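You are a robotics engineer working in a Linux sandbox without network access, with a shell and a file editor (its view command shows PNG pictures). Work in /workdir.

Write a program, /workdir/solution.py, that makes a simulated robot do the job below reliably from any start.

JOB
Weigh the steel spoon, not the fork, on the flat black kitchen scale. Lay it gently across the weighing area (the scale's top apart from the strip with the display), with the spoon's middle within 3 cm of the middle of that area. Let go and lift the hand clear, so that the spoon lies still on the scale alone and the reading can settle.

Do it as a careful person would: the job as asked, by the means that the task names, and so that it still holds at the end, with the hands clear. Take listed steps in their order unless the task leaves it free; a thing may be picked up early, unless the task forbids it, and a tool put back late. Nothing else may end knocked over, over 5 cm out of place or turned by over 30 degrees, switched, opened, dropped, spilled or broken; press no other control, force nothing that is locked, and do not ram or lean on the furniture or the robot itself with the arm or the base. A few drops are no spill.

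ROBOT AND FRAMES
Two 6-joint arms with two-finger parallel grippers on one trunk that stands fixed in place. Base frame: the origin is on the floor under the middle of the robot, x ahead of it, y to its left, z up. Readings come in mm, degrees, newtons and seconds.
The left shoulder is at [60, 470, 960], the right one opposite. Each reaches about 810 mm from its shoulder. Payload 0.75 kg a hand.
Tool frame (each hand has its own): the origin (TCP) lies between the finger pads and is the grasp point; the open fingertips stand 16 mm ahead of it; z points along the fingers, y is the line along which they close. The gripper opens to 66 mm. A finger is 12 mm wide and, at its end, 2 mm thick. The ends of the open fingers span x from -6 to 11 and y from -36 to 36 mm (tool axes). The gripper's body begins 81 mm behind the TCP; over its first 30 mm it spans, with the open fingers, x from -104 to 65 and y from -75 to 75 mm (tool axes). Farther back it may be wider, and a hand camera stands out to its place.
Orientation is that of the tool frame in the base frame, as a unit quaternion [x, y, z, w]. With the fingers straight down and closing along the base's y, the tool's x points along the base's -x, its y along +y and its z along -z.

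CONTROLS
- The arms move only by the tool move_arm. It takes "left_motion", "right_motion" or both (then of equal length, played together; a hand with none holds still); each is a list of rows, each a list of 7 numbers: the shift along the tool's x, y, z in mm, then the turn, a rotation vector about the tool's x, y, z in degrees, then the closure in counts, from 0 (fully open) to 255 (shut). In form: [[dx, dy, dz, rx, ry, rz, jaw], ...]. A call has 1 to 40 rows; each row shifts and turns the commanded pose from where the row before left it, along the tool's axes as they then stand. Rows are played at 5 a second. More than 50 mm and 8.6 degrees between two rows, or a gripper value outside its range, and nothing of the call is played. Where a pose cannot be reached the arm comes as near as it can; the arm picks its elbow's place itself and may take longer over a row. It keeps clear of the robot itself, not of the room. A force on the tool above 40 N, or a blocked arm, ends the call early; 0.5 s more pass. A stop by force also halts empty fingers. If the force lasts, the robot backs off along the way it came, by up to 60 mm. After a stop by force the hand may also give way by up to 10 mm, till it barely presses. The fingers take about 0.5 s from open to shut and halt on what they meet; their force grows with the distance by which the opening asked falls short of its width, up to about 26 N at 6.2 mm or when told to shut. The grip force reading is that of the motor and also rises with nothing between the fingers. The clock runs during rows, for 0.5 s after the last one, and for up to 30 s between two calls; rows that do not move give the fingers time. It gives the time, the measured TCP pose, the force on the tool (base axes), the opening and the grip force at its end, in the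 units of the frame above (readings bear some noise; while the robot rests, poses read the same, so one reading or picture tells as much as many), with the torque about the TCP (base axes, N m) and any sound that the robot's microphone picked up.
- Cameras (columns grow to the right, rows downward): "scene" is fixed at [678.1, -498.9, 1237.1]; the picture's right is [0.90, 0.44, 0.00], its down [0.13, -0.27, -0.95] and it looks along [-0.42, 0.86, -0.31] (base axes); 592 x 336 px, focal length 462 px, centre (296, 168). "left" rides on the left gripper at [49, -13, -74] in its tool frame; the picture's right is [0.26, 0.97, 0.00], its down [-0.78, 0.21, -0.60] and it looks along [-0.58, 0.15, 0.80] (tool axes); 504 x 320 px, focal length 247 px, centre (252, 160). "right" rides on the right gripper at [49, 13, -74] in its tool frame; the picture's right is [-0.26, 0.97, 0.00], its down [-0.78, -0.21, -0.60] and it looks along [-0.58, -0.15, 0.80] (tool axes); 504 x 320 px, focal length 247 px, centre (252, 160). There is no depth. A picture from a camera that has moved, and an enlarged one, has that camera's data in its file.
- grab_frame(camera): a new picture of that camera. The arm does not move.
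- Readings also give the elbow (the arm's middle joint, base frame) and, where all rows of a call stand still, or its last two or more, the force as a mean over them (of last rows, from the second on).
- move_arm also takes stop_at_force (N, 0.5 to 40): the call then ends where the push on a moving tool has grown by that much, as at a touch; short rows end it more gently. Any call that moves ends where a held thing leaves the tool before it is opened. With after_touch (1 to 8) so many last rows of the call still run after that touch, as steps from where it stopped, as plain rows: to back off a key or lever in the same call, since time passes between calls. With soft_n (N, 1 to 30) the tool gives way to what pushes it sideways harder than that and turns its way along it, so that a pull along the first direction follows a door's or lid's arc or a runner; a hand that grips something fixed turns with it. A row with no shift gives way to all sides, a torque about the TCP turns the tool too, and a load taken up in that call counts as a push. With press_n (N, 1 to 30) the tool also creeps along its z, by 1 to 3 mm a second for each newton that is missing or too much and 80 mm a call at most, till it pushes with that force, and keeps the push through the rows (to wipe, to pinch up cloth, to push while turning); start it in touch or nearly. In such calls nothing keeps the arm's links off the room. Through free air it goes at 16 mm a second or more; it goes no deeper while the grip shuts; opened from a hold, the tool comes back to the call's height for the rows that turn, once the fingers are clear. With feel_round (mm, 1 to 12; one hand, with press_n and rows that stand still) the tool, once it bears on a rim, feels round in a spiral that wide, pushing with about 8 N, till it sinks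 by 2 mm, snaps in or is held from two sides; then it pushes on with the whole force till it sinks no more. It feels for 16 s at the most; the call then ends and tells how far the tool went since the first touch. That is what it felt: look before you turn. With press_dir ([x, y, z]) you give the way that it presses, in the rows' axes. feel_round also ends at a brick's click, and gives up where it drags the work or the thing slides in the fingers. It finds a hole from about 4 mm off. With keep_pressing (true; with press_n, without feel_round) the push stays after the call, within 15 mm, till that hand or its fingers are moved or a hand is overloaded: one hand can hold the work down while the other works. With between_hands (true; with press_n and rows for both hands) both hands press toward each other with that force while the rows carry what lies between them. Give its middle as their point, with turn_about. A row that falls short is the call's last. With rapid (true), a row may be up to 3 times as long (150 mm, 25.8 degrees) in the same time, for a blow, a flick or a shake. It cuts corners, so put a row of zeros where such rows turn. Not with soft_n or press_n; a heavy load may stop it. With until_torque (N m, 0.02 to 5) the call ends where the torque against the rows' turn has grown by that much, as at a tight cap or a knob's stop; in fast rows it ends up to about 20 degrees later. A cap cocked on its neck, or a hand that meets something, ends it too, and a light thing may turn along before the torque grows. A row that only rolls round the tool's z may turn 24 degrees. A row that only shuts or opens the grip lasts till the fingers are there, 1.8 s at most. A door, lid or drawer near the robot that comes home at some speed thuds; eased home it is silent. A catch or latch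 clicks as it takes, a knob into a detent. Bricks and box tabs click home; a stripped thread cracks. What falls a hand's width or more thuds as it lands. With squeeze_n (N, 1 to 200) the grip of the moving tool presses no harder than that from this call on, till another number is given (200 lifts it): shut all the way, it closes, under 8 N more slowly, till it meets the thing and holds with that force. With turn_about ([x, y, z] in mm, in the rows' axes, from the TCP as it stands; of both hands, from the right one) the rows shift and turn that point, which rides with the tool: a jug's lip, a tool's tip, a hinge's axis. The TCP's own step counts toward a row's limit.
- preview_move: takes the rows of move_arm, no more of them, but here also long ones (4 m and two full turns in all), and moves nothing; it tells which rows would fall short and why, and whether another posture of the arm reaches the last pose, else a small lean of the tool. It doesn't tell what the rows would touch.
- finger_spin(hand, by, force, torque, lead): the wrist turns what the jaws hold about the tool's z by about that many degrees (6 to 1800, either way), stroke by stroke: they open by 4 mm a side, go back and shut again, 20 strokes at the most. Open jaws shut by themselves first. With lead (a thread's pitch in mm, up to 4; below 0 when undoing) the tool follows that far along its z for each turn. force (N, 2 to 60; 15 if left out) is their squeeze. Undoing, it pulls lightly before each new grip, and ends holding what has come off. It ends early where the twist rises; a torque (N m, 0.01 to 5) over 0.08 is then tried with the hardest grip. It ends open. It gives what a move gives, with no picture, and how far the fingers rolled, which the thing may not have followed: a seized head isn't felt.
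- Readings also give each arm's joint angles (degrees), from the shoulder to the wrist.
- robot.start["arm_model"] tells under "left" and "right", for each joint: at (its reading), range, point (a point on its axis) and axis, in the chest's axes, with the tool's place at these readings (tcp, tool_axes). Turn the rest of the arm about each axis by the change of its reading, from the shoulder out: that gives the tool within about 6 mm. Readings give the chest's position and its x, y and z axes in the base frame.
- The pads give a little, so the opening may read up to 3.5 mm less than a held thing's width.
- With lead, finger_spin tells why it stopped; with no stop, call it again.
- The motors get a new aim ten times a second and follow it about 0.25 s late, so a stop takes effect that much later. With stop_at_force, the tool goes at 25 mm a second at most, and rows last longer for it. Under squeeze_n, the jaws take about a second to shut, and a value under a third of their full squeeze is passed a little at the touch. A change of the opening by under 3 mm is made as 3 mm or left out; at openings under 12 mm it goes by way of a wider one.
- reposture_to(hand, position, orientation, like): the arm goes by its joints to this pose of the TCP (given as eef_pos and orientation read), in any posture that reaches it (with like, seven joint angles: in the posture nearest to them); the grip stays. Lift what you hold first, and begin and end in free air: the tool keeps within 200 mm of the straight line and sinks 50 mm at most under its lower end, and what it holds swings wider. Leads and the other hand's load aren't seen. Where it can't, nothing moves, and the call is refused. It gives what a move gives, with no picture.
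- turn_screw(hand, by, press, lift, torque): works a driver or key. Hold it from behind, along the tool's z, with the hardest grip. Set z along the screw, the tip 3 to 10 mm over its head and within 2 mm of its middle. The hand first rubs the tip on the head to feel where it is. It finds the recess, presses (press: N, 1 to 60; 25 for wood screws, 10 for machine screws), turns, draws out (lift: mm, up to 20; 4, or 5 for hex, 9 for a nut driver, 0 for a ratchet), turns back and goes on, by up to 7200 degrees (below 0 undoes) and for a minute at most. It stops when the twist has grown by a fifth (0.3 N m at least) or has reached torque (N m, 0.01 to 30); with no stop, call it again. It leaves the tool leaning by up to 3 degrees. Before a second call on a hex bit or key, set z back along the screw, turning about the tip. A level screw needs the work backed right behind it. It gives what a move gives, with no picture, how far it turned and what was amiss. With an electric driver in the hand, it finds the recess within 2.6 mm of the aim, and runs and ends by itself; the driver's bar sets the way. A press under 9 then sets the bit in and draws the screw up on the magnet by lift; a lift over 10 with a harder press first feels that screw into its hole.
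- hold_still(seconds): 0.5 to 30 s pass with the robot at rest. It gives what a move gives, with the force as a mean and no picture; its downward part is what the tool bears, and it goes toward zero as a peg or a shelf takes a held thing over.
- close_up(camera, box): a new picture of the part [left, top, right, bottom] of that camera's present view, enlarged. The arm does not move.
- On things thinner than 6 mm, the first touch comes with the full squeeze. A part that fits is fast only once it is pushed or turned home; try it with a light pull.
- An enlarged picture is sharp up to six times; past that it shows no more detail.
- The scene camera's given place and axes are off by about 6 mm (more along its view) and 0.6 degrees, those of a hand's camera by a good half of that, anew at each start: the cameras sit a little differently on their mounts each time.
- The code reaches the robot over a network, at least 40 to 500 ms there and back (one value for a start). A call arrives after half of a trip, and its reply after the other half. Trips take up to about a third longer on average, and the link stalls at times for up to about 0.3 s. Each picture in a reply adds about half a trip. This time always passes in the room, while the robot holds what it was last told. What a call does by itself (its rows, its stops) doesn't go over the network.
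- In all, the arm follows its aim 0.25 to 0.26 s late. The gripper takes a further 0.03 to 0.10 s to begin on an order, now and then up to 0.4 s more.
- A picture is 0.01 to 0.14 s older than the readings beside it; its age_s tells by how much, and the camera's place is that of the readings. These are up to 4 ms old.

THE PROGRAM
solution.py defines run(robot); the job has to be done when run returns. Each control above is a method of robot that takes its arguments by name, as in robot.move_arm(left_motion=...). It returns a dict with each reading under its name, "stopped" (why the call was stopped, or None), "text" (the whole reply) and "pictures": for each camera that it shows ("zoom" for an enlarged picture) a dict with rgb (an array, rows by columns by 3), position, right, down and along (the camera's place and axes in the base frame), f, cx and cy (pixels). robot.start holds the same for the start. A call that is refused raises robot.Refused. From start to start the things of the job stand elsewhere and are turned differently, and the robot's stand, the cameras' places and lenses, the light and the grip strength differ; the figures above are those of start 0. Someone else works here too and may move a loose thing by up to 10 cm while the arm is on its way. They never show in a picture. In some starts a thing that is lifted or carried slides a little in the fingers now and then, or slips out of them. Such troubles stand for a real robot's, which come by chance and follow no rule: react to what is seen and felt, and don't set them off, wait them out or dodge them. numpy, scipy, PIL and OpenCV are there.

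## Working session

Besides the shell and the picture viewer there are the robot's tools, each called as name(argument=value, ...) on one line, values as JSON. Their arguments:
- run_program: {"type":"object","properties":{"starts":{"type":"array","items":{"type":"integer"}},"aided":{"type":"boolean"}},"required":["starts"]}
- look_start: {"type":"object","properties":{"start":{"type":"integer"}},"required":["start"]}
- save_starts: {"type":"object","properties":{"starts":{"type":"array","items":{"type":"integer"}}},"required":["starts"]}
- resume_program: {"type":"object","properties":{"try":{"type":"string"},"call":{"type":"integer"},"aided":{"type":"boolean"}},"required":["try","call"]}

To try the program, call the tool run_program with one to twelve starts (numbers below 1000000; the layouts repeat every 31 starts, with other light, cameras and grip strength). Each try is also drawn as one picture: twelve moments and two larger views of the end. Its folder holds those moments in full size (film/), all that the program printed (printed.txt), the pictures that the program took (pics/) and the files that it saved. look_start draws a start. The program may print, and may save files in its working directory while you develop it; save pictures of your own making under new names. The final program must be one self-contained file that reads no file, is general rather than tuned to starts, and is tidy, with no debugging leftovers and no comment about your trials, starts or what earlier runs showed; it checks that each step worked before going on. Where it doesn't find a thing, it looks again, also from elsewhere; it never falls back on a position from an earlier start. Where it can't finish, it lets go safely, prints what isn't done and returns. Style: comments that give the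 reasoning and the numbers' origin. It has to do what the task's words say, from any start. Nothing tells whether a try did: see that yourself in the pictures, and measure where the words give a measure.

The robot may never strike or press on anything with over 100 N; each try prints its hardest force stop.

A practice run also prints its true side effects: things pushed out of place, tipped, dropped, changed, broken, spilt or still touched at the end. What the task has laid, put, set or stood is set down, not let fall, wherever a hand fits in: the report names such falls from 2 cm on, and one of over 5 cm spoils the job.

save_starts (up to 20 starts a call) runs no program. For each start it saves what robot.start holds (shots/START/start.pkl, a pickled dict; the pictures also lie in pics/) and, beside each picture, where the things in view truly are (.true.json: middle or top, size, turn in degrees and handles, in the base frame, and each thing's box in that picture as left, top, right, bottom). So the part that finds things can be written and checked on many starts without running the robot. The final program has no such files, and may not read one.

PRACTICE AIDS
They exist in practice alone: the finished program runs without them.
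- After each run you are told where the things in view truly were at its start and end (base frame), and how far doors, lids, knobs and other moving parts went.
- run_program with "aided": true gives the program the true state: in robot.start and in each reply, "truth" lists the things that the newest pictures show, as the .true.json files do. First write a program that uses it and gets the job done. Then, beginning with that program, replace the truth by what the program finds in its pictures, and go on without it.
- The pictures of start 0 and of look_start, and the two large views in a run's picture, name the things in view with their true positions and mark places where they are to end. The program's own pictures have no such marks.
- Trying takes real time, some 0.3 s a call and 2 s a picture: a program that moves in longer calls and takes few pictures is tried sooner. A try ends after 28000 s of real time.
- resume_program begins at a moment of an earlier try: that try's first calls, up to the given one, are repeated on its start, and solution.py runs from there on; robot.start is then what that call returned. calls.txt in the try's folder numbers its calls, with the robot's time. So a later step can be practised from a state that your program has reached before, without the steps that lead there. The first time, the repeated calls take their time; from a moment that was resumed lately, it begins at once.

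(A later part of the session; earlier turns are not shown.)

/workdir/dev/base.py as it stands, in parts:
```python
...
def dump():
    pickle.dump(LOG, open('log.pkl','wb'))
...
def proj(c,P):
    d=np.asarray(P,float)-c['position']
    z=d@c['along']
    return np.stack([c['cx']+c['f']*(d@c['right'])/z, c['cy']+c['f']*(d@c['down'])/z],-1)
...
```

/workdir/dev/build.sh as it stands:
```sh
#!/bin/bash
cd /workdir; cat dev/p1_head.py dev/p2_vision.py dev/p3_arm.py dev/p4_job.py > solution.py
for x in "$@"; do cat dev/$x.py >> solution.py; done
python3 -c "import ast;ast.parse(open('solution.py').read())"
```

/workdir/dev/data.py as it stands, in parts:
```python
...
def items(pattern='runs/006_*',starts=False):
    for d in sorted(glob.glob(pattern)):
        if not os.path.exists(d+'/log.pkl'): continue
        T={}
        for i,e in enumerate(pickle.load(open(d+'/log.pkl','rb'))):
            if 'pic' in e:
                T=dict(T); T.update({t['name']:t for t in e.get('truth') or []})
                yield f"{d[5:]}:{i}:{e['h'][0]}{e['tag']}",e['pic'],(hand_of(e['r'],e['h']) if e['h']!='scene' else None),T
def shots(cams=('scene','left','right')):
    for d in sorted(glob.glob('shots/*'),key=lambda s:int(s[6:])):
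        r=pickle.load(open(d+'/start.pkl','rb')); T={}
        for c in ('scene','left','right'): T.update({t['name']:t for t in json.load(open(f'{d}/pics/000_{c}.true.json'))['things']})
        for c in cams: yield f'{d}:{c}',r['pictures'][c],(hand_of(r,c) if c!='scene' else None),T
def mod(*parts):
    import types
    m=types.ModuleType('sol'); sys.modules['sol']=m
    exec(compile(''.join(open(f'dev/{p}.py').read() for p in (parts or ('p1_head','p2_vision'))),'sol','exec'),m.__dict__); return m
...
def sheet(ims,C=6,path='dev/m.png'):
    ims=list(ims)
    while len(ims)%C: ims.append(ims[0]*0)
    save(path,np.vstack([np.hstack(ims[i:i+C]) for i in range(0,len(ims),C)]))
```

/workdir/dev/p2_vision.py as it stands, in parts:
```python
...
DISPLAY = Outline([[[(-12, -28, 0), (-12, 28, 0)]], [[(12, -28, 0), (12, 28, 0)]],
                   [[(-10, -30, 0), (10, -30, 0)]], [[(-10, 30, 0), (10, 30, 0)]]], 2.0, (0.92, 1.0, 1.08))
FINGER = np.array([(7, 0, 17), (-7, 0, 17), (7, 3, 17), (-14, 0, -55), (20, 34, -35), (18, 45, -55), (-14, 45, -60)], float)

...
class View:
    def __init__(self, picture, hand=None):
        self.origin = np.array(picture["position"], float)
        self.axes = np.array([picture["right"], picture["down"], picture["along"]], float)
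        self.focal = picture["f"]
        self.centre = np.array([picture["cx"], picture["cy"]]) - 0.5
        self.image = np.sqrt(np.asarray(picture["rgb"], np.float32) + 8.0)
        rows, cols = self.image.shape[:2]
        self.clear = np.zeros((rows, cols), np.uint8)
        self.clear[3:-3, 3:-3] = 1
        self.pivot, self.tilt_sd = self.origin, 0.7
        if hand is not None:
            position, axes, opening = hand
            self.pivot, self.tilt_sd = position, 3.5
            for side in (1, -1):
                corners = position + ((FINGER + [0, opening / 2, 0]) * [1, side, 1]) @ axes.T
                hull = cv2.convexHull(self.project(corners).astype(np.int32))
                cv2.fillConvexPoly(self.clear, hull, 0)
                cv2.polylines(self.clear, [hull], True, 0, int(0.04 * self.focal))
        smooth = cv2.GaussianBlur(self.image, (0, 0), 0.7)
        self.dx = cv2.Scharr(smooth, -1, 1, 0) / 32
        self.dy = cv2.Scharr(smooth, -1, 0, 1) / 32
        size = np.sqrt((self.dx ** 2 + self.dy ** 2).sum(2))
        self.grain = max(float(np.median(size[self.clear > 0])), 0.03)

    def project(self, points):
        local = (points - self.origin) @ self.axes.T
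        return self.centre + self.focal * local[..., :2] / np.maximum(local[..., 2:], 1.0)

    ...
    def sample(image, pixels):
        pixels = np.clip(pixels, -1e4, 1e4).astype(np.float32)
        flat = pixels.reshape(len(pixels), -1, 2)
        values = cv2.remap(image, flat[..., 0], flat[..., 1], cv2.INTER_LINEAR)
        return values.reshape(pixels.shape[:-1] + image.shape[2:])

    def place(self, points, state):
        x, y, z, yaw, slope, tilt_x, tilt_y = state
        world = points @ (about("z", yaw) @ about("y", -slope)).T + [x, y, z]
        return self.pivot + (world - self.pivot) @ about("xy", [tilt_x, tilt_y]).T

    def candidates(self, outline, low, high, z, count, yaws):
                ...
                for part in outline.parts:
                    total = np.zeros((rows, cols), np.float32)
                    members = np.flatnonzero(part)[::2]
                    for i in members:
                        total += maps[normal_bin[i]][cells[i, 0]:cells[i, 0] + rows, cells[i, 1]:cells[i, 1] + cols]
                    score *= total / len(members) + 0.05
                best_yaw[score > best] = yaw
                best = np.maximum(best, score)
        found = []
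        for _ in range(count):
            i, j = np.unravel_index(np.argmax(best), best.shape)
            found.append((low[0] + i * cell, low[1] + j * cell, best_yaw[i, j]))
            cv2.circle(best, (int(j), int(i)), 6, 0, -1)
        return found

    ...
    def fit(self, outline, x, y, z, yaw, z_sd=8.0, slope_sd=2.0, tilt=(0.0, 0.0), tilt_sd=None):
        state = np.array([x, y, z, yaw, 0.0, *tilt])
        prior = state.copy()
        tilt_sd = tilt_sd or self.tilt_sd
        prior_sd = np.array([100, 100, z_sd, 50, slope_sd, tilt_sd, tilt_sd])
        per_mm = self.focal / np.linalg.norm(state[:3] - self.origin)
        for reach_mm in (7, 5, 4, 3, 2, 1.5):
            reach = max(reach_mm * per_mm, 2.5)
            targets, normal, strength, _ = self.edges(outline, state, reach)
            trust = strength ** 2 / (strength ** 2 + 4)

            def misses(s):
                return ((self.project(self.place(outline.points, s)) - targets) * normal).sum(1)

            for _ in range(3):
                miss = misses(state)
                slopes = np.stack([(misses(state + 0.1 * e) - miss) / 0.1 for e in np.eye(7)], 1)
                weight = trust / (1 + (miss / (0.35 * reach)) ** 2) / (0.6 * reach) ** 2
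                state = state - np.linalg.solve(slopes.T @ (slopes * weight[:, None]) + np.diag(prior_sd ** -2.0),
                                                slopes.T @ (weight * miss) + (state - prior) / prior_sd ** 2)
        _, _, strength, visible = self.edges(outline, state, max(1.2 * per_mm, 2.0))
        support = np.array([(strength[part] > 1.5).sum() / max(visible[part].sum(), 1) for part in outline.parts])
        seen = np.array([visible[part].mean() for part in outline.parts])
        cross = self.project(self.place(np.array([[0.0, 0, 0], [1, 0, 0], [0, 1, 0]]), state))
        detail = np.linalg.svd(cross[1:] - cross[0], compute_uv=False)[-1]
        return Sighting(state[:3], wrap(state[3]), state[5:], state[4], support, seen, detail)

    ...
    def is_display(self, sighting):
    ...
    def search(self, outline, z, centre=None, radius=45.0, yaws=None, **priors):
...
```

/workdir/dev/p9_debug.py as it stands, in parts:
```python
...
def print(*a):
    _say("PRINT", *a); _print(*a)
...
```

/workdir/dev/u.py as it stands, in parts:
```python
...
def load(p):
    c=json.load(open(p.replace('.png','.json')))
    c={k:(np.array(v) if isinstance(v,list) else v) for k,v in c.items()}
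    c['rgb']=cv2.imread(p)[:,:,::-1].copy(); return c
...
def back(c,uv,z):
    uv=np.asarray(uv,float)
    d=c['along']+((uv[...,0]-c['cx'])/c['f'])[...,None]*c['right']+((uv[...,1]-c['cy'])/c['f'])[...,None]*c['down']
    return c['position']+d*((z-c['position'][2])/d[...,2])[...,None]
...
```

View /workdir/dev/m.png

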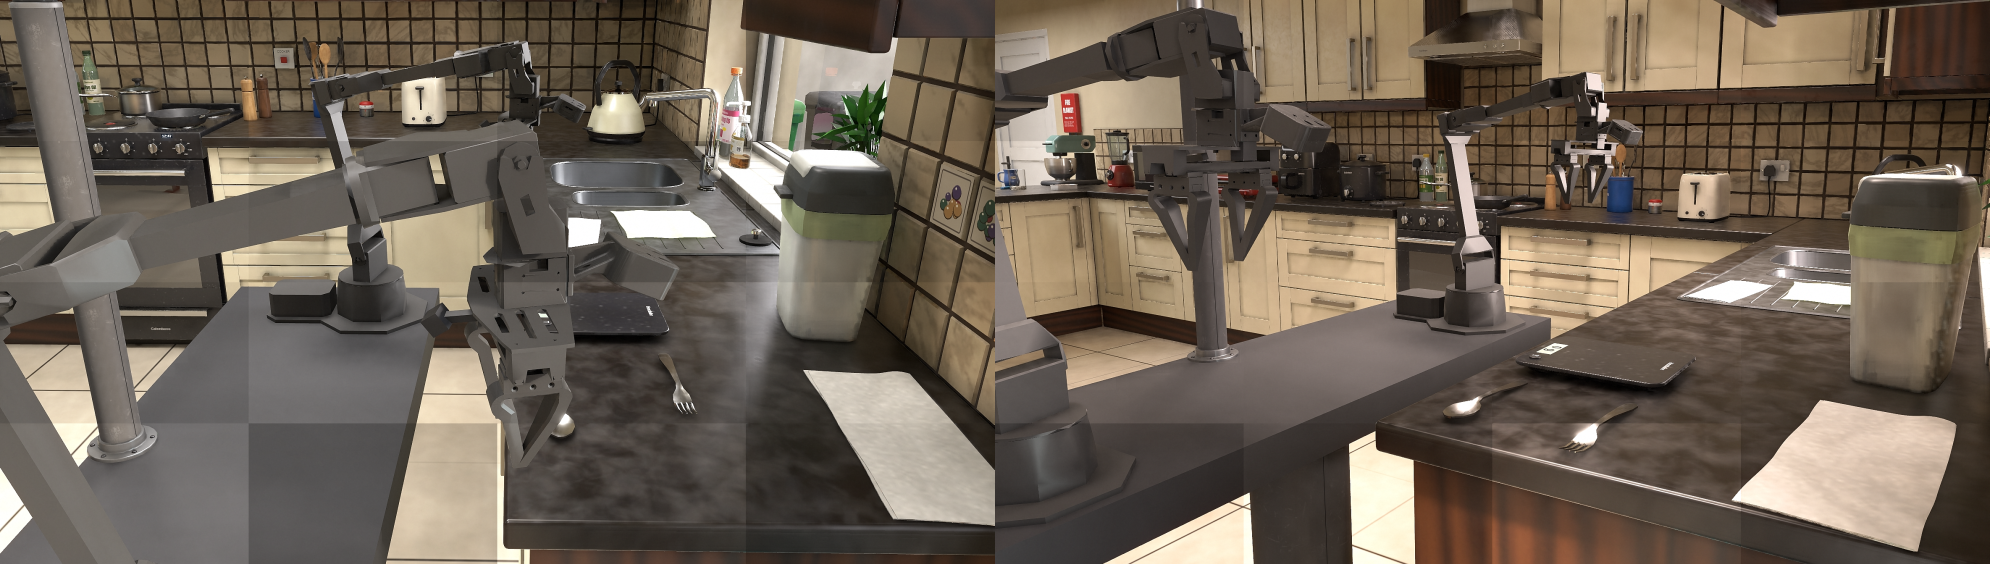

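```bash
cd /workdir; mkdir -p dev/old; cp dev/p[1-4]*.py dev/old/
python3 - <<'E'
s=open('dev/p2_vision.py').read()
s=s.replace('''        smooth = cv2.GaussianBlur(self.image, (0, 0), 0.7)
        self.dx = cv2.Scharr(smooth, -1, 1, 0) / 32
        self.dy = cv2.Scharr(smooth, -1, 0, 1) / 32
        size = np.sqrt((self.dx ** 2 + self.dy ** 2).sum(2))
        self.grain = max(float(np.median(size[self.clear > 0])), 0.03)
''','''        self.dx, self.dy = self.gradients(1)
        size = np.sqrt((self.dx ** 2 + self.dy ** 2).sum(2))
        self.grain = max(float(np.median(size[self.clear > 0])), 0.03)

    def gradients(self, fill):
        filled = cv2.morphologyEx(self.image, cv2.MORPH_CLOSE, cv2.getStructuringElement(cv2.MORPH_ELLIPSE, (fill, fill)))
        smooth = cv2.GaussianBlur(filled, (0, 0), 0.7)
        return cv2.Scharr(smooth, -1, 1, 0) / 32, cv2.Scharr(smooth, -1, 0, 1) / 32
''')
s=s.replace('''        found = []
        for x, y, yaw in self.candidates(''','''        distance = 1.2 * (self.origin[2] - z) if centre is None else np.linalg.norm(centre - self.origin)
        self.dx, self.dy = self.gradients(2 * int(np.ceil(FILL * self.focal / distance / 2)) + 1 if outline is DISPLAY else 1)
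        found = []
        for x, y, yaw in self.candidates(''')
s=s.replace("support = np.array([(strength[part] > 1.5).sum() / max(visible[part].sum(), 1) for part in outline.parts])",
 "support = np.array([((strength[part] > 1.5).sum() + 0.6) / (visible[part].sum() + 1) for part in outline.parts])")
s=s.replace("FINGER = ","FILL = 4.0\nFINGER = ")
open('dev/p2_vision.py','w').write(s)
E
cat > dev/ev.py <<'E'
from data import *
import sys,time
from multiprocessing import Pool
cv2.setNumThreads(1)
m=mod()
def truth(T,o):
    if o=='display':
        t=T.get('kitchen scale pan'); return None if t is None else (np.array(t['top'],float)-[104,0,0],0.)
    t=T.get('dessert spoon')
    if t is None: return None
    k=[a for a in t if 'middle' in a or 'cent' in a][0]; return np.array(t[k],float)-[0,0,6],-90.
def cases():
    for n,p,h,T in list(items('runs/006_*'))+list(shots(('left','right'))):
        if h is not None: yield n,p,h,{o:truth(T,o) for o in('display','spoon')}
    for n,p,h,T in items('runs/007_start0'):
        if h is not None: yield n,p,h,{'display':(np.array([384,264,918.]),0.),'spoon':None}
    for n,p,h,T in items('runs/007_start21'):
        if h is not None: yield n,p,h,{'display':(np.array([434,105,918.]),0.),'spoon':None}
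def one(a):
    n,p,h,T=a; o=sys.argv[1]
    if T[o] is None: return None
    O=m.DISPLAY if o=='display' else m.SPOON; c,yaw=T[o]; v=m.View(p,h)
    px=v.project(v.place(O.points,[*c,yaw,0,0,0])); seen=(v.sample(v.clear,px)>0).mean()
    cr=v.project(c+np.array([[0.,0,0],[1,0,0],[0,1,0]])); det=np.linalg.svd(cr[1:]-cr[0],compute_uv=False)[-1]
    z=918. if o=='display' else 900.
    if p['f']>300 or v.origin[2]<1070:
        if seen<0.2: return None
        f=v.search(O,z,c+[5,-6,0],45.,yaw+np.arange(-12,13,6.))
    else: f=v.search(O,z)
    d=[np.linalg.norm((s.middle-c)[:2]) for s in f]
    return n,seen,det,d,[(round(s.merit,2),round(s.detail,2),s.seen.round(1)) for s in f]
if __name__=='__main__':
    t=time.time(); R=[r for r in Pool(2).map(one,list(cases()),4) if r]
    vis=[r for r in R if r[1]>0.7 and r[2]>0.38]; miss=[r for r in vis if not r[3] or r[3][0]>32]
    print(len(R),'pictures',len(vis),'visible',len(miss),'missed',sum(any(d>40 for d in r[3]) for r in R),'with false',round(time.time()-t),'s')
    for r in miss: print('MISS',r[0],round(r[1],2),round(r[2],2),np.round(r[3]),r[4])
    if len(sys.argv)>2:
        for r in R:
            if any(d>40 for d in r[3]): print('FALSE',r[0],round(r[1],2),np.round(r[3]),r[4])
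E
python3 -c "
import json;print(json.load(open('shots/0/pics/000_scene.true.json'))['things'][0])"; export OMP_NUM_THREADS=1 OPENBLAS_NUM_THREADS=1; python3 dev/ev.py display f
```

```text
{'name': 'dessert spoon', 'centre': [465.0, 38.0, 906.0], 'size': [184.0, 39.0, 12.0], 'yaw': -90.0, 'tilt': 0, 'foot_top_z': [900.0, 912.0], 'box': [295, 240, 356, 297]}
265 pictures 114 visible 3 missed 4 with false 60 s
MISS 006_start1:6:lcarry 1.0 0.86 [] []
MISS 006_start2:7:rlook 0.87 0.41 [] []
MISS 006_start2:9:rhover30 1.0 0.39 [] []
FALSE 006_start1:3:llook 0.0 [347.] [(1.6, np.float64(0.34), array([1., 1., 1., 1.]))]
FALSE 006_start6:7:rlook 1.0 [98.] [(1.49, np.float64(0.38), array([1., 1., 1., 1.]))]
FALSE shots/2:left 1.0 [  7. 316.] [(1.94, np.float64(0.73), array([1., 1., 1., 1.])), (1.09, np.float64(0.59), array([0.4, 0.9, 1. , 0. ]))]
FALSE 007_start21:119:l305l 0.8 [ 9. 66.] [(1.27, np.float64(1.34), array([0.8, 0.9, 1. , 0. ])), (1.18, np.float64(0.74), array([0.4, 1. , 1. , 0. ]))]
```

```bash
cd /workdir; export OMP_NUM_THREADS=1 OPENBLAS_NUM_THREADS=1; python3 dev/ev.py spoon f | cut -c1-220; cat > dev/sh2.py <<'E'
from data import *
import sys
want=sys.argv[1:]; ims=[]
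for n,p,h,T in list(items('runs/006_*'))+list(items('runs/007_*'))+list(shots(('left','right'))):
    if n in want:
        im=(255*(p['rgb']/255.)**0.8).astype(np.uint8); cv2.putText(im,n,(2,312),0,0.45,(255,255,0)); ims.append(im)
sheet(ims,min(4,len(ims)))
E
python3 dev/sh2.py 006_start1:6:lcarry 006_start2:7:rlook 006_start6:7:rlook 007_start21:119:l305l
```

```text
161 pictures 64 visible 1 missed 14 with false 77 s
MISS 006_start29:1:lsurvey 0.8 0.39 [] []
FALSE 006_start1:8:rhover70 0.99 [  7. 180. 210.] [(1.78, np.float64(0.96), array([1., 1., 1., 1.])), (1.42, np.float64(0.38), array([1., 1., 1., 1.])), (1.36, np.float64(0.33), array([1., 1., 1., 1.]))]
FALSE 006_start11:8:rhover70 1.0 [  8. 262. 299.] [(1.73, np.float64(1.05), array([1. , 1. , 0.9, 0.8])), (1.64, np.float64(0.32), array([1., 1., 1., 1.])), (1.1, np.float64(0.31), array([0.4, 0.5, 1. , 1. ]))]
FALSE 006_start6:0:lsurvey 0.78 [  4. 235.] [(1.97, np.float64(0.63), array([1., 1., 1., 1.])), (1.18, np.float64(0.44), array([1. , 1. , 0.3, 0.1]))]
FALSE 006_start7:6:rhover70 1.0 [ 14. 249. 261. 216.] [(1.86, np.float64(0.94), array([1., 1., 1., 1.])), (1.68, np.float64(0.34), array([1., 1., 1., 1.])), (1.54, np.float64(0.31), array([1., 1., 1., 1.])), (1.48, np.fl
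FALSE shots/0:left 0.0 [564.] [(1.4, np.float64(0.5), array([1., 1., 1., 1.]))]
FALSE shots/2:right 0.59 [ 10. 213.] [(1.6, np.float64(0.62), array([0.3, 0.3, 1. , 1. ])), (1.55, np.float64(0.3), array([0.6, 0.6, 1. , 1. ]))]
FALSE shots/10:left 0.94 [  5. 379.] [(1.9, np.float64(0.68), array([0.8, 1. , 1. , 1. ])), (1.35, np.float64(0.53), array([1., 1., 1., 1.]))]
FALSE shots/18:left 0.51 [524.] [(1.4, np.float64(0.57), array([1. , 1. , 0.6, 0.9]))]
FALSE shots/18:right 0.82 [ 13. 159.] [(1.68, np.float64(0.85), array([0.8, 0.8, 0.8, 0.8])), (1.38, np.float64(0.52), array([0.7, 0.7, 1. , 1. ]))]
FALSE shots/21:right 0.99 [  9. 157.] [(1.71, np.float64(0.56), array([0.9, 0.9, 1. , 1. ])), (1.42, np.float64(0.33), array([1., 1., 1., 1.]))]
FALSE shots/30:left 0.0 [493.] [(1.17, np.float64(0.61), array([1. , 1. , 0.3, 0.7]))]
FALSE shots/33:right 0.62 [  8. 168.] [(1.6, np.float64(0.63), array([0.4, 0.3, 1. , 1. ])), (1.4, np.float64(0.36), array([0.8, 0.8, 1. , 1. ]))]
FALSE shots/36:right 0.79 [  6. 148.] [(1.84, np.float64(0.67), array([0.8, 0.7, 1. , 1. ])), (1.66, np.float64(0.4), array([1., 1., 1., 1.]))]
FALSE shots/38:right 0.88 [ 20. 148.] [(1.7, np.float64(0.66), array([0.7, 0.7, 1. , 1. ])), (1.3, np.float64(0.42), array([0.7, 0.7, 1. , 1. ]))]
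```

View /workdir/dev/m.png

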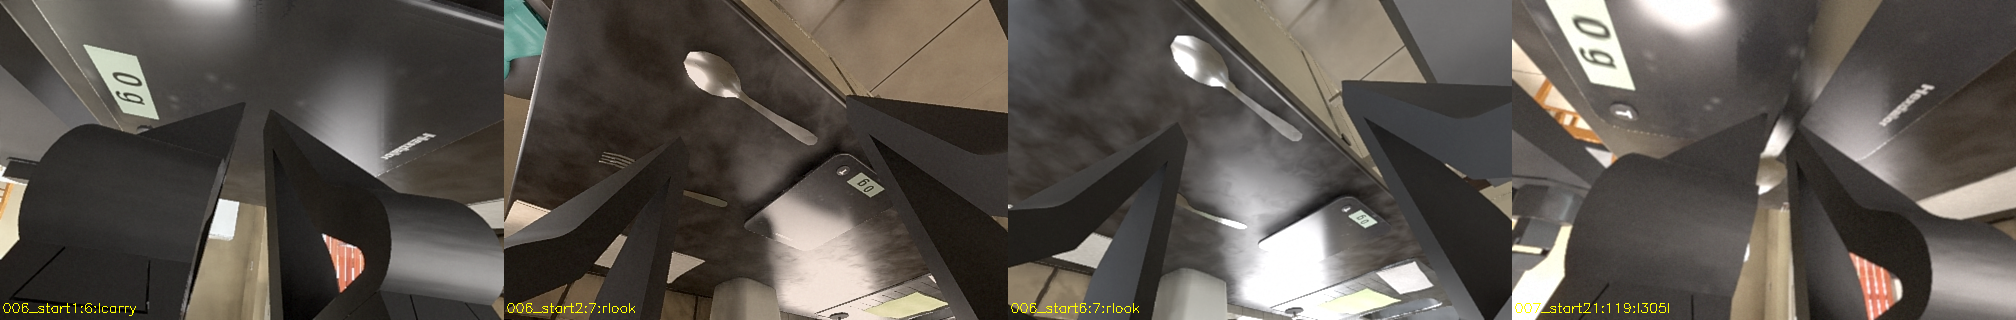

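```bash
cd /workdir; cat > dev/t7.py <<'E'
from ev import *
for n,p,h,T in cases():
    if n=='006_start1:6:lcarry':
        v=m.View(p,h); c,yaw=T['display']; print(c,v.origin)
        print(v.search(m.DISPLAY,918.,c+[5,-6,0],45.,yaw+np.arange(-12,13,6.)))
        for x,y,yw in v.candidates(m.DISPLAY,c[:2]-45,c[:2]+45,918.,4,np.arange(-12,13,6.))+[(c[0],c[1],0)]:
            s=v.fit(m.DISPLAY,x,y,918.,yw); print(x,y,yw,s.middle,s.yaw,s.tilt,s.support,s.seen,v.is_display(s))
E
python3 dev/t7.py
```

```text
[384. 171. 918.] [446.7 303.5 999.4]
[]
385.0 152.0 0.0 [391.55 168.7  922.15] 1.5219400015451185 [-1.46  1.75] [0.99 0.98 0.2  0.96] [1.   0.86 0.2  1.  ] True
383.0 164.0 0.0 [391.5 168.8 922.4] 1.4090942758594167 [-1.45  1.62] [0.99 0.98 0.2  0.96] [1.   0.86 0.2  1.  ] True
369.0 214.0 12.0 [367.5  213.85 916.12] 0.3115172267173989 [-0.28 -0.59] [0.96 0.04 0.51 0.6 ] [0.32 0.46 1.   0.  ] False
405.0 162.0 6.0 [408.78 160.63 917.46] 0.8223158182907468 [ 0.19 -0.36] [0.99 0.03 0.6  0.05] [1.   0.79 0.   1.  ] False
384.0 171.0 0 [391.05 179.86 922.11] 1.624320612027418 [-1.4   1.68] [0.85 0.85 0.24 0.05] [1. 1. 1. 1.] False
```

```bash
cd /workdir; cat > dev/p1_head.py <<'E'
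"""Weigh the steel spoon on the kitchen scale.

The hand cameras find the scale by its pale display and the spoon by its outline, which is also
compared with the fork's. One hand pinches the spoon's neck, carries it low over the worktop,
lowers it until the scale bears it, lets go, and measures from above where it lies. If the hand
that reaches the scale cannot reach the spoon, the other hand first lays the spoon nearer.

Lengths are in mm and angles in degrees, in the base frame unless said otherwise.
"""
from dataclasses import dataclass

import cv2
import numpy as np
from scipy.spatial.transform import Rotation

UP = np.array([0.0, 0.0, 1.0])
# A standard kitchen worktop. The figure guides the cameras; the fingers feel for the real top.
WORKTOP = 900.0
# Corners of the part of the worktop that is searched: all that one hand or the other can reach.
AREA = np.array([[260.0, -520.0], [740.0, 560.0]])


class Setback(Exception):
    """A step did not work; the message says what was seen or felt."""


def about(axes, degrees):
    return Rotation.from_euler(axes, degrees, degrees=True).as_matrix()


def wrap(degrees):
    return (degrees + 180.0) % 360.0 - 180.0


def direction(yaw):
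    return about("z", yaw)[:, 0]


def grid(*ranges):
    """All combinations of the given values, one in each row."""
    return np.stack(np.meshgrid(*ranges, indexing="ij"), -1).reshape(-1, len(ranges)).astype(float)


E
cat > dev/p2_vision.py <<'E'
# ---------------------------------------------------------------------------------- the things

class Outline:
    """A thing's edges in its own frame, as evenly spaced points with their tangents.

    The edges come in four parts that are judged separately, so that one strong line in a picture
    (the worktop's edge, say) cannot pass for the whole thing.
    """

    def __init__(self, name, level, parts, spacing):
        self.name, self.level = name, level  # level: the height at which the thing is expected
        points, tangents, labels = [], [], []
        for label, line in enumerate(parts):
            line = np.array(line, float)
            along = np.r_[0, np.cumsum(np.linalg.norm(np.diff(line, axis=0), axis=1))]
            count = round(along[-1] / spacing)
            for s in (np.arange(count) + 0.5) * along[-1] / count:
                i = np.searchsorted(along, s) - 1
                tangent = (line[i + 1] - line[i]) / (along[i + 1] - along[i])
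                points.append(line[i] + (s - along[i]) * tangent)
                tangents.append(tangent)
                labels.append(label)
        self.points, self.tangents = np.array(points), np.array(tangents)
        self.parts = [np.array(labels) == label for label in range(len(parts))]


def both_sides(*profiles):
    return [np.multiply(profile, [1, side, 1]) for profile in profiles for side in (1, -1)]


# The cutlery's shapes, measured in close-ups: (distance from the middle toward the head, half
# width, height of the edge over the worktop). The neck arches 12 mm up, so fingers get round it.
SPOON = Outline("spoon", WORKTOP, both_sides(
    [(-92, 0, 3), (-92, 2.8, 3), (-87, 7.8, 3), (-68, 9, 4.5), (-18.5, 5, 10.3), (20, 3.7, 12), (31.6, 5.3, 9.6)],
    [(31.6, 5.3, 9.6), (38.4, 12, 9), (53, 19.1, 9), (67, 19.7, 9), (82.4, 14.7, 9), (92, 6, 9), (92, 0, 9)]), 3.0)
FORK = Outline("fork", WORKTOP, both_sides(
    [(-94.5, 0, 3), (-94.5, 2.9, 3), (-89.3, 8, 3), (-69, 9.2, 4.5), (-15.4, 5.2, 10.3), (20, 4, 12), (31, 5.7, 10)],
    [(31, 5.7, 10), (44, 12, 5.3), (57, 12.8, 2.6), (75, 12, 3.2), (94.5, 10, 9.5)]), 3.0)

# The black scale hardly shows on a dark worktop, so it is placed by its pale 24 x 60 mm display.
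# Its frame lies in its top, in the display's middle, with x toward the weighing area. The body
# measures 220 x 170 x 18 mm; the first 36 mm are the strip with the display and the tare button.
SCALE_TOP = WORKTOP + 18.0
SCALE = Outline("scale", SCALE_TOP, [[(-12, -28, 0), (-12, 28, 0)], [(12, -28, 0), (12, 28, 0)],
                                     [(-10, -30, 0), (10, -30, 0)], [(-10, 30, 0), (10, 30, 0)]], 2.0)
SCALE_MIDDLE, SCALE_HALF = np.array([86.0, 0.0, 0.0]), np.array([110.0, 85.0])
WEIGHING_MIDDLE = np.array([104.0, 0.0, 0.0])
TARE_BUTTON = np.array([0.0, -55.0, 0.0])


@dataclass
class Sighting:
    """Where a picture shows a thing.

    A hand truly leans some degrees away from its reading. That lean (tilt, about the TCP at
    pivot) is fitted along with the thing's pose, so middle is where the TCP has to be sent.
    """
    outline: Outline
    middle: np.ndarray
    yaw: float
    slope: float
    tilt: np.ndarray
    pivot: np.ndarray
    support: np.ndarray = None  # for each part: the share of its visible points that lie on an edge
    seen: np.ndarray = None  # for each part: the share of its points that are in view
    detail: float = 0.0  # pixels per mm in the most foreshortened direction

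    def at(self, points):
        """Points of the thing's own frame in the base frame."""
        return self.middle + np.asarray(points, float) @ about("z", self.yaw).T

    def own(self, points):
        """Points of the base frame in the thing's own frame."""
        return (points - self.middle) @ about("z", self.yaw)

    def apparent(self, points):
        """Points of the thing's own frame where they appear to the camera as it is read."""
        level = self.at(np.asarray(points, float) @ about("y", -self.slope).T)
        return self.pivot + (level - self.pivot) @ about("xy", self.tilt).T

    @property
    def extent(self):
        """What a good look has to show, in the own frame; of the scale, both ends of the strip too."""
        points = self.outline.points[::4]
        return np.r_[points, [1.2 * TARE_BUTTON, -1.2 * TARE_BUTTON]] if self.outline is SCALE else points

    @property
    def merit(self):
        return self.support.min() + np.mean(self.support * self.seen)


def over_scale(scale, points, margin=0.0):
    return (np.abs(scale.own(points) - SCALE_MIDDLE)[..., :2] < SCALE_HALF + margin).all(-1)


# -------------------------------------------------------------------------------------- seeing

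# Corners of one finger and its slide in the tool frame (y from the pad), as the hand camera sees them.
FINGER = np.array([(7, 0, 17), (-7, 0, 17), (7, 3, 17), (-14, 0, -55), (20, 34, -35), (18, 45, -55), (-14, 45, -60)])


class View:
    """A hand camera's picture, with the means to find outlines in it.

    Only edges are used: steel mirrors the room and may be lighter or darker than the worktop.
    """

    def __init__(self, picture, tcp, tool_axes, opening):
        self.origin, self.pivot = np.array(picture["position"], float), tcp
        self.axes = np.array([picture["right"], picture["down"], picture["along"]], float)
        self.focal = picture["f"]
        self.centre = np.array([picture["cx"], picture["cy"]]) - 0.5
        # The root evens out the grain, which grows with brightness.
        self.image = np.sqrt(np.asarray(picture["rgb"], np.float32) + 8.0)
        self.clear = np.zeros(self.image.shape[:2], np.uint8)
        self.clear[3:-3, 3:-3] = 1
        for side in (1, -1):
            corners = tcp + ((FINGER + [0, opening / 2, 0]) * [1, side, 1]) @ tool_axes.T
            hull = cv2.convexHull(self.project(corners).astype(np.int32))
            cv2.fillConvexPoly(self.clear, hull, 0)
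            cv2.polylines(self.clear, [hull], True, 0, int(0.04 * self.focal))  # the mount's error
        self.dx, self.dy = self.gradients(1)
        size = np.sqrt((self.dx ** 2 + self.dy ** 2).sum(2))
        self.grain = max(float(np.median(size[self.clear > 0])), 0.03)

    def gradients(self, fill):
        """The picture's gradients, after dark strokes of under fill pixels have been filled in."""
        brush = cv2.getStructuringElement(cv2.MORPH_ELLIPSE, (fill, fill))
        smooth = cv2.GaussianBlur(cv2.morphologyEx(self.image, cv2.MORPH_CLOSE, brush), (0, 0), 0.7)
        return cv2.Scharr(smooth, -1, 1, 0) / 32, cv2.Scharr(smooth, -1, 0, 1) / 32

    def project(self, points):
        local = (points - self.origin) @ self.axes.T
        return self.centre + self.focal * local[..., :2] / np.maximum(local[..., 2:], 1.0)

    @staticmethod
    def sample(image, pixels):
        flat = np.clip(pixels, -1e4, 1e4).astype(np.float32).reshape(len(pixels), -1, 2)
        values = cv2.remap(image, flat[..., 0], flat[..., 1], cv2.INTER_LINEAR)
        return values.reshape(pixels.shape[:-1] + image.shape[2:])

    def edge_maps(self, low, high, z, bins):
        """A level plane seen from above in 2 mm cells: for each of bins directions, its edges (0 to 1)."""
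        xs, ys = (np.arange(low[i], high[i]) for i in (0, 1))
        pixels = self.project(np.stack(np.broadcast_arrays(xs[:, None], ys[None], z), -1))
        clear = self.sample(self.clear, pixels) > 0
        dx, dy = self.sample(self.dx, pixels), self.sample(self.dy, pixels)
        gx, gy = (dx * step[..., :1] + dy * step[..., 1:]
                  for step in np.gradient(pixels.astype(np.float32), axis=(0, 1)))
        # Doubled angles make an edge count the same whichever side of it is the lighter.
        cos2, sin2, power, sharp = (cv2.GaussianBlur(a.sum(2), (0, 0), 1.0) for a in (
            gx * gx - gy * gy, 2 * gx * gy, gx * gx + gy * gy, dx * dx + dy * dy))
        weight = sharp / (sharp + (2.5 * self.grain) ** 2) / (power + 1e-9)
        maps = []
        for angle in np.arange(bins, dtype=np.float32) * np.float32(2 * np.pi / bins):
            edge = np.clip(1.6 * (cos2 * np.cos(angle) + sin2 * np.sin(angle)) * weight - 0.4, 0, 1) * clear
            edge = cv2.GaussianBlur(cv2.dilate(edge, np.ones((3, 3))), (0, 0), 1.2)
            # What is hidden speaks neither for a thing nor against it.
            maps.append(np.where(clear, edge, np.float32(0.25))[::2, ::2].copy())
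        rows, cols = np.nonzero(clear)
        return maps, np.array([xs[rows].mean(), ys[cols].mean(), z]) if len(rows) else None

    def candidates(self, outline, low, high, z, yaws, count):
        """The count places (x, y, yaw) between low and high where the outline covers most edges."""
        bins, pad = 12, 55  # pad, in cells: half a spoon and some more
        height = outline.points[:, 2].mean()
        maps, in_view = self.edge_maps(low - 2 * pad, high + 2 * pad, z + height, bins)
        if in_view is None:
            return []
        # Points over or under the mapped plane appear shifted along the line of sight.
        ray = np.r_[np.clip(in_view[:2], low, high), in_view[2]] - self.origin
        parallax = (outline.points[:, 2:] - height) * ray[:2] / ray[2]
        rows, cols = np.array(maps[0].shape) - 2 * pad
        best, best_yaw = np.zeros((rows, cols), np.float32), np.zeros((rows, cols))
        for yaw in yaws:
            turn = about("z", yaw)[:2, :2]
            tangents = outline.tangents[:, :2] @ turn.T
            normals = np.round((np.arctan2(tangents[:, 1], tangents[:, 0]) / np.pi + 0.5) * bins).astype(int) % bins
            for size in (0.9, 1.0, 1.1):  # the camera's lean makes things look up to a tenth larger or smaller
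                cells = np.round((size * outline.points[:, :2] @ turn.T - parallax) / 2).astype(int)
                cells = np.clip(cells, -pad, pad) + pad
                score = np.ones((rows, cols), np.float32)
                for part in outline.parts:
                    members = list(zip(normals[part], *cells[part].T))[::2]
                    score *= sum(maps[k][i:i + rows, j:j + cols] for k, i, j in members) / len(members) + 0.05
                best_yaw[score > best] = yaw
                best = np.maximum(best, score)
        found = []
        for _ in range(count):
            i, j = np.unravel_index(np.argmax(best), best.shape)
            found.append((low[0] + 2 * i, low[1] + 2 * j, best_yaw[i, j]))
            cv2.circle(best, (int(j), int(i)), 6, 0, -1)
        return found

    def edges(self, guess, reach):
        """For each point of the guessed outline, the best edge along it within reach pixels.

        Gives the edges' pixels, their normals, their strengths in units of the grain, and which
        points are in view.
        """
        outline = guess.outline
        pixels = self.project(guess.apparent(outline.points))
        tangent = self.project(guess.apparent(outline.points + outline.tangents)) - pixels
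        per_mm = np.linalg.norm(tangent, axis=1, keepdims=True) + 1e-9
        tangent = tangent / per_mm
        normal = tangent[:, ::-1] * [1, -1]
        offsets = np.linspace(-reach, reach, 2 * int(np.ceil(2 * reach)) + 1)
        # Averaging over 4 mm of the outline brings a faint edge out of the grain.
        spread = np.clip(2 * per_mm, 1.5, 5.0) * np.linspace(-1, 1, 5)
        probes = pixels[:, None] + offsets[None, :, None] * normal[:, None]
        spots = probes[:, :, None] + spread[:, None, :, None] * tangent[:, None, None]
        dx, dy = (self.sample(d, spots).mean(2) for d in (self.dx, self.dy))
        across, along = (np.linalg.norm(dx * way[:, None, :1] + dy * way[:, None, 1:], axis=2)
                         for way in (normal, tangent))
        peak = np.zeros(across.shape, bool)
        peak[:, 1:-1] = (across[:, 1:-1] >= across[:, :-2]) & (across[:, 1:-1] > across[:, 2:])
        clear = self.sample(self.clear, probes) > 0
        strength = np.maximum(across - along, 0) / self.grain * peak * clear
        pick = np.argmax(strength / (strength + 4) * np.exp(-(offsets / reach) ** 2), axis=1)
        index = np.arange(len(pick))
        return probes[index, pick], normal, strength[index, pick] * clear[:, len(offsets) // 2], clear.all(1)

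    def fit(self, outline, x, y, z, yaw, tilt):
        """Draw the outline onto the picture's edges by robust least squares, from coarse to fine."""
        def sighting(s):
            return Sighting(outline, s[:3], wrap(s[3]), s[4], s[5:], self.pivot)

        def misses(s):
            return ((self.project(sighting(s).apparent(outline.points)) - targets) * normal).sum(1)

        state = prior = np.array([x, y, z, yaw, 0.0, *tilt])
        # Place and yaw are free. The height is known to the readings' error, the camera's lean is
        # 2 to 6 degrees, and cutlery slopes only if it leans on something.
        prior_weight = np.array([100, 100, 8, 50, 0.1 if outline is SCALE else 2.5, 3.5, 3.5]) ** -2.0
        per_mm = self.focal / np.linalg.norm(state[:3] - self.origin)
        for reach in np.maximum(np.array([7, 5, 4, 3, 2, 1.5]) * per_mm, 2.5):
            targets, normal, strength, _ = self.edges(sighting(state), reach)
            trust = strength ** 2 / (strength ** 2 + 4) / (0.6 * reach) ** 2
            for _ in range(3):
                miss = misses(state)
                slopes = np.stack([(misses(state + 0.1 * e) - miss) / 0.1 for e in np.eye(7)], 1)
                weight = trust / (1 + (miss / (0.35 * reach)) ** 2)
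                state = state - np.linalg.solve(slopes.T @ (slopes * weight[:, None]) + np.diag(prior_weight),
                                                slopes.T @ (weight * miss) + (state - prior) * prior_weight)
        found = sighting(state)
        _, _, strength, visible = self.edges(found, max(1.2 * per_mm, 2.0))
        on_edge = (strength > 1.5) & visible
        # Two made-up points give a part that is nearly hidden a support that only just passes.
        found.support = np.array([(on_edge[part].sum() + 1.3) / (visible[part].sum() + 2) for part in outline.parts])
        found.seen = np.array([visible[part].mean() for part in outline.parts])
        cross = self.project(found.apparent([(0, 0, 0), (1, 0, 0), (0, 1, 0)]))
        found.detail = np.linalg.svd(cross[1:] - cross[0], compute_uv=False)[-1]
        return found

    def shades(self, sighting, points):
        """The brightness at those of the thing's points that are in view."""
        pixels = self.project(sighting.apparent(points))
        return self.sample(self.image, pixels).mean(1)[self.sample(self.clear, pixels) > 0]

    def is_display(self, sighting):
        """A display is paler all round than the glass beside it, and has dark digits on it."""
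        inside, outside, field = (self.shades(sighting, points) for points in (
            SCALE.points * [0.85, 0.93, 0], SCALE.points * [1.3, 1.12, 0], grid(range(-8, 9), range(-24, 25), [0])))
        return (min(len(inside), len(outside), len(field)) >= 20
                and np.percentile(inside, 20) > 1.05 * np.percentile(outside, 70)
                and 0.03 < np.mean(field < 0.85 * np.median(inside)) < 0.6)

    def search(self, outline, near=None, radius=0.0, turn=0.0):
        """Sightings of the outline, best first: anywhere, or within radius and turn of the sighting near."""
        if near is None:
            (low, high), z, tilt = AREA, outline.level, (0.0, 0.0)
            yaws = np.arange(-90, 90, 6.0) if outline is SCALE else np.arange(0, 360, 4.0)
            distance = 1.2 * (self.origin[2] - z)
        else:
            low, high, z, tilt = near.middle[:2] - radius, near.middle[:2] + radius, near.middle[2], near.tilt
            yaws = near.yaw + np.arange(-turn, turn + 1, 4.0)
            distance = np.linalg.norm(near.middle - self.origin)
        # The digits' strokes, under 4 mm wide, would be taken for the display's border.
        self.dx, self.dy = self.gradients(2 * int(np.ceil(2 * self.focal / distance)) + 1 if outline is SCALE else 1)
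        fits = [self.fit(outline, x, y, z, yaw, tilt)
                for x, y, yaw in self.candidates(outline, low, high, z, yaws, 4 if near else 8)]
        found = []
        for fit in sorted(fits, key=lambda fit: -fit.merit):
            # Under 0.3 pixels per mm the two sides of a handle run together and anything fits.
            if (fit.support.min() >= 0.55 and fit.support.mean() >= 0.74 and fit.seen.mean() >= 0.45
                    and fit.detail >= 0.3 and abs(fit.middle[2] - z) < 30
                    and (outline is not SCALE or self.is_display(fit))
                    and all(np.linalg.norm(fit.middle - other.middle) > 25 for other in found)):
                found.append(fit)
        return found

    def beats_rival(self, cutlery):
        """Spoon and fork have the same handle, so each has to fit better than the other does."""
        rivals = self.search(FORK if cutlery.outline is SPOON else SPOON, cutlery, 15.0, 4.0)
        return not rivals or rivals[0].merit < cutlery.merit


E
cat > dev/p3_arm.py <<'E'
# -------------------------------------------------------------------------------------- moving

HAND_DOWN = np.diag([-1.0, 1.0, -1.0])  # the tool's axes with the fingers down, closing along y
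# From the arm model: wrist to TCP, and the length of upper arm and forearm alike. The wrist stays
# within STRETCH of the shoulder, as friction reads as a large force on a nearly straight arm.
HAND_LENGTH, ARM_LINK, STRETCH = 200.0, 303.0, 590.0
PINCH = 7.0  # the spoon's neck lies this far ahead of the TCP while the fingertips stand beside it
OPEN, AJAR, SHUT = 0, 139, 255  # ajar is 30 mm: 10 mm to spare on each side of the neck


def hand_axes(heading, pitch, roll):
    """Tool axes for fingers that close across heading and lean toward it by pitch, sideways by roll."""
    angles = np.stack(np.broadcast_arrays(heading, roll, np.negative(pitch)), -1)
    return Rotation.from_euler("ZXY", angles, degrees=True).as_matrix() @ HAND_DOWN


class Arm:
    """One arm. Its poses are given as the pinch point and the angles of hand_axes."""

    def __init__(self, job, side):
        self.job, self.side = job, side
        start = job.robot.start
        self.shoulder = start["chest position"] + np.dot(start["arm_model"][side]["point"][1], start["chest axes"])
        self.jaw = OPEN
        self.lead = 0.0  # how much of the shoulder's play the command has taken up: 0 lowering, 1 lifting
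        self.mount = start["pictures"][side], self.tcp, self.axes
        self.lookouts = self.list_lookouts()

    @property
    def tcp(self):
        return np.array(self.job.reading[self.side + "_eef_pos"], float)

    @property
    def axes(self):
        return Rotation.from_quat(self.job.reading[self.side + "_orientation"]).as_matrix()

    @property
    def opening(self):
        return self.job.reading[self.side + "_opening"]

    @property
    def pinch(self):
        return self.tcp + PINCH * self.axes[:, 2]

    @property
    def angles(self):
        heading, roll, pitch = Rotation.from_matrix(self.axes @ HAND_DOWN).as_euler("ZXY", degrees=True)
        return np.array([heading, -pitch, roll])

    def bearing(self, point):
        return np.degrees(np.arctan2(point[..., 1] - self.shoulder[1], point[..., 0] - self.shoulder[0]))

    def posture(self, pinch, axes):
        """The wrist as seen from the shoulder, and the slopes of upper arm and forearm (radians)."""
        wrist = pinch - (HAND_LENGTH + PINCH) * axes[..., 2] - self.shoulder
        slope = np.arctan2(wrist[..., 2], np.linalg.norm(wrist[..., :2], axis=-1))
        elbow = np.arccos(np.minimum(np.linalg.norm(wrist, axis=-1) / (2 * ARM_LINK), 1))
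        return wrist, slope + elbow, slope - elbow

    def strain(self, pinch, heading, pitch, roll):
        """0 for an easy pose, 1 at full stretch, infinite for one that the arm should not be sent to."""
        axes = hand_axes(heading, pitch, roll)
        wrist, _, forearm = self.posture(pinch, axes)
        span, level = np.linalg.norm(wrist, axis=-1), np.linalg.norm(wrist[..., :2], axis=-1)
        outward = (wrist[..., :2] * axes[..., :2, 2]).sum(-1) / level
        bend = np.degrees(np.arccos(np.clip(np.cos(forearm) * outward + np.sin(forearm) * axes[..., 2, 2], -1, 1)))
        # The wrist bends by 126 degrees at most, and its two rolls fall in line when it is straight.
        fits = ((span < STRETCH) & (wrist[..., 0] > 120) & (bend > 15) & (bend < 118)
                & (np.abs(wrap(heading - self.bearing(pinch))) <= 100))
        return np.where(fits, (np.maximum(span - STRETCH + 40, 0) / 40) ** 2, np.inf)

    def play(self, pinch):
        """How far the command can rise before the hand does, once the shoulder's friction turns round.

        It grows with the load and with the lever, so with the square of the reach: commanded and
        measured heights differ by 14 mm at 480 mm, and by 23 mm at 610 mm.
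        """
        return (np.linalg.norm((pinch - self.shoulder)[:2]) / 128) ** 2

    def command(self, pinch, axes):
        """The TCP pose that brings the hand to this pose: turned up about the shoulder by the lead."""
        hinge = np.cross(self.posture(pinch, axes)[0], UP)
        angle = self.lead * self.play(pinch) / np.linalg.norm((pinch - self.shoulder)[:2])
        turn = Rotation.from_rotvec(angle * hinge / np.linalg.norm(hinge)).as_matrix()
        return self.shoulder + turn @ (pinch - PINCH * axes[:, 2] - self.shoulder), turn @ axes

    def send(self, rows):
        rows = [[*map(float, row[:6]), int(row[6])] for row in (*rows, [0] * 6 + [self.jaw])]  # a row to settle
        for first in range(0, len(rows), 40):
            self.job.view = None
            self.job.reading = self.job.robot.move_arm(**{self.side + "_motion": rows[first:first + 40]})
            if self.job.reading["stopped"]:
                self.lead = 0.0  # a stop puts the command back on the hand
                raise Setback(f"the {self.side} arm was stopped: {self.job.reading['stopped']}")

    def move(self, pinch, angles=None, step=35.0, within=None):
        """Go straight to a pose at step mm a row; with within, correct it up to twice until that near."""
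        angles = self.angles if angles is None else np.array(angles, float)
        for _ in range(3 if within else 1):
            start, start_angles = self.pinch, self.angles
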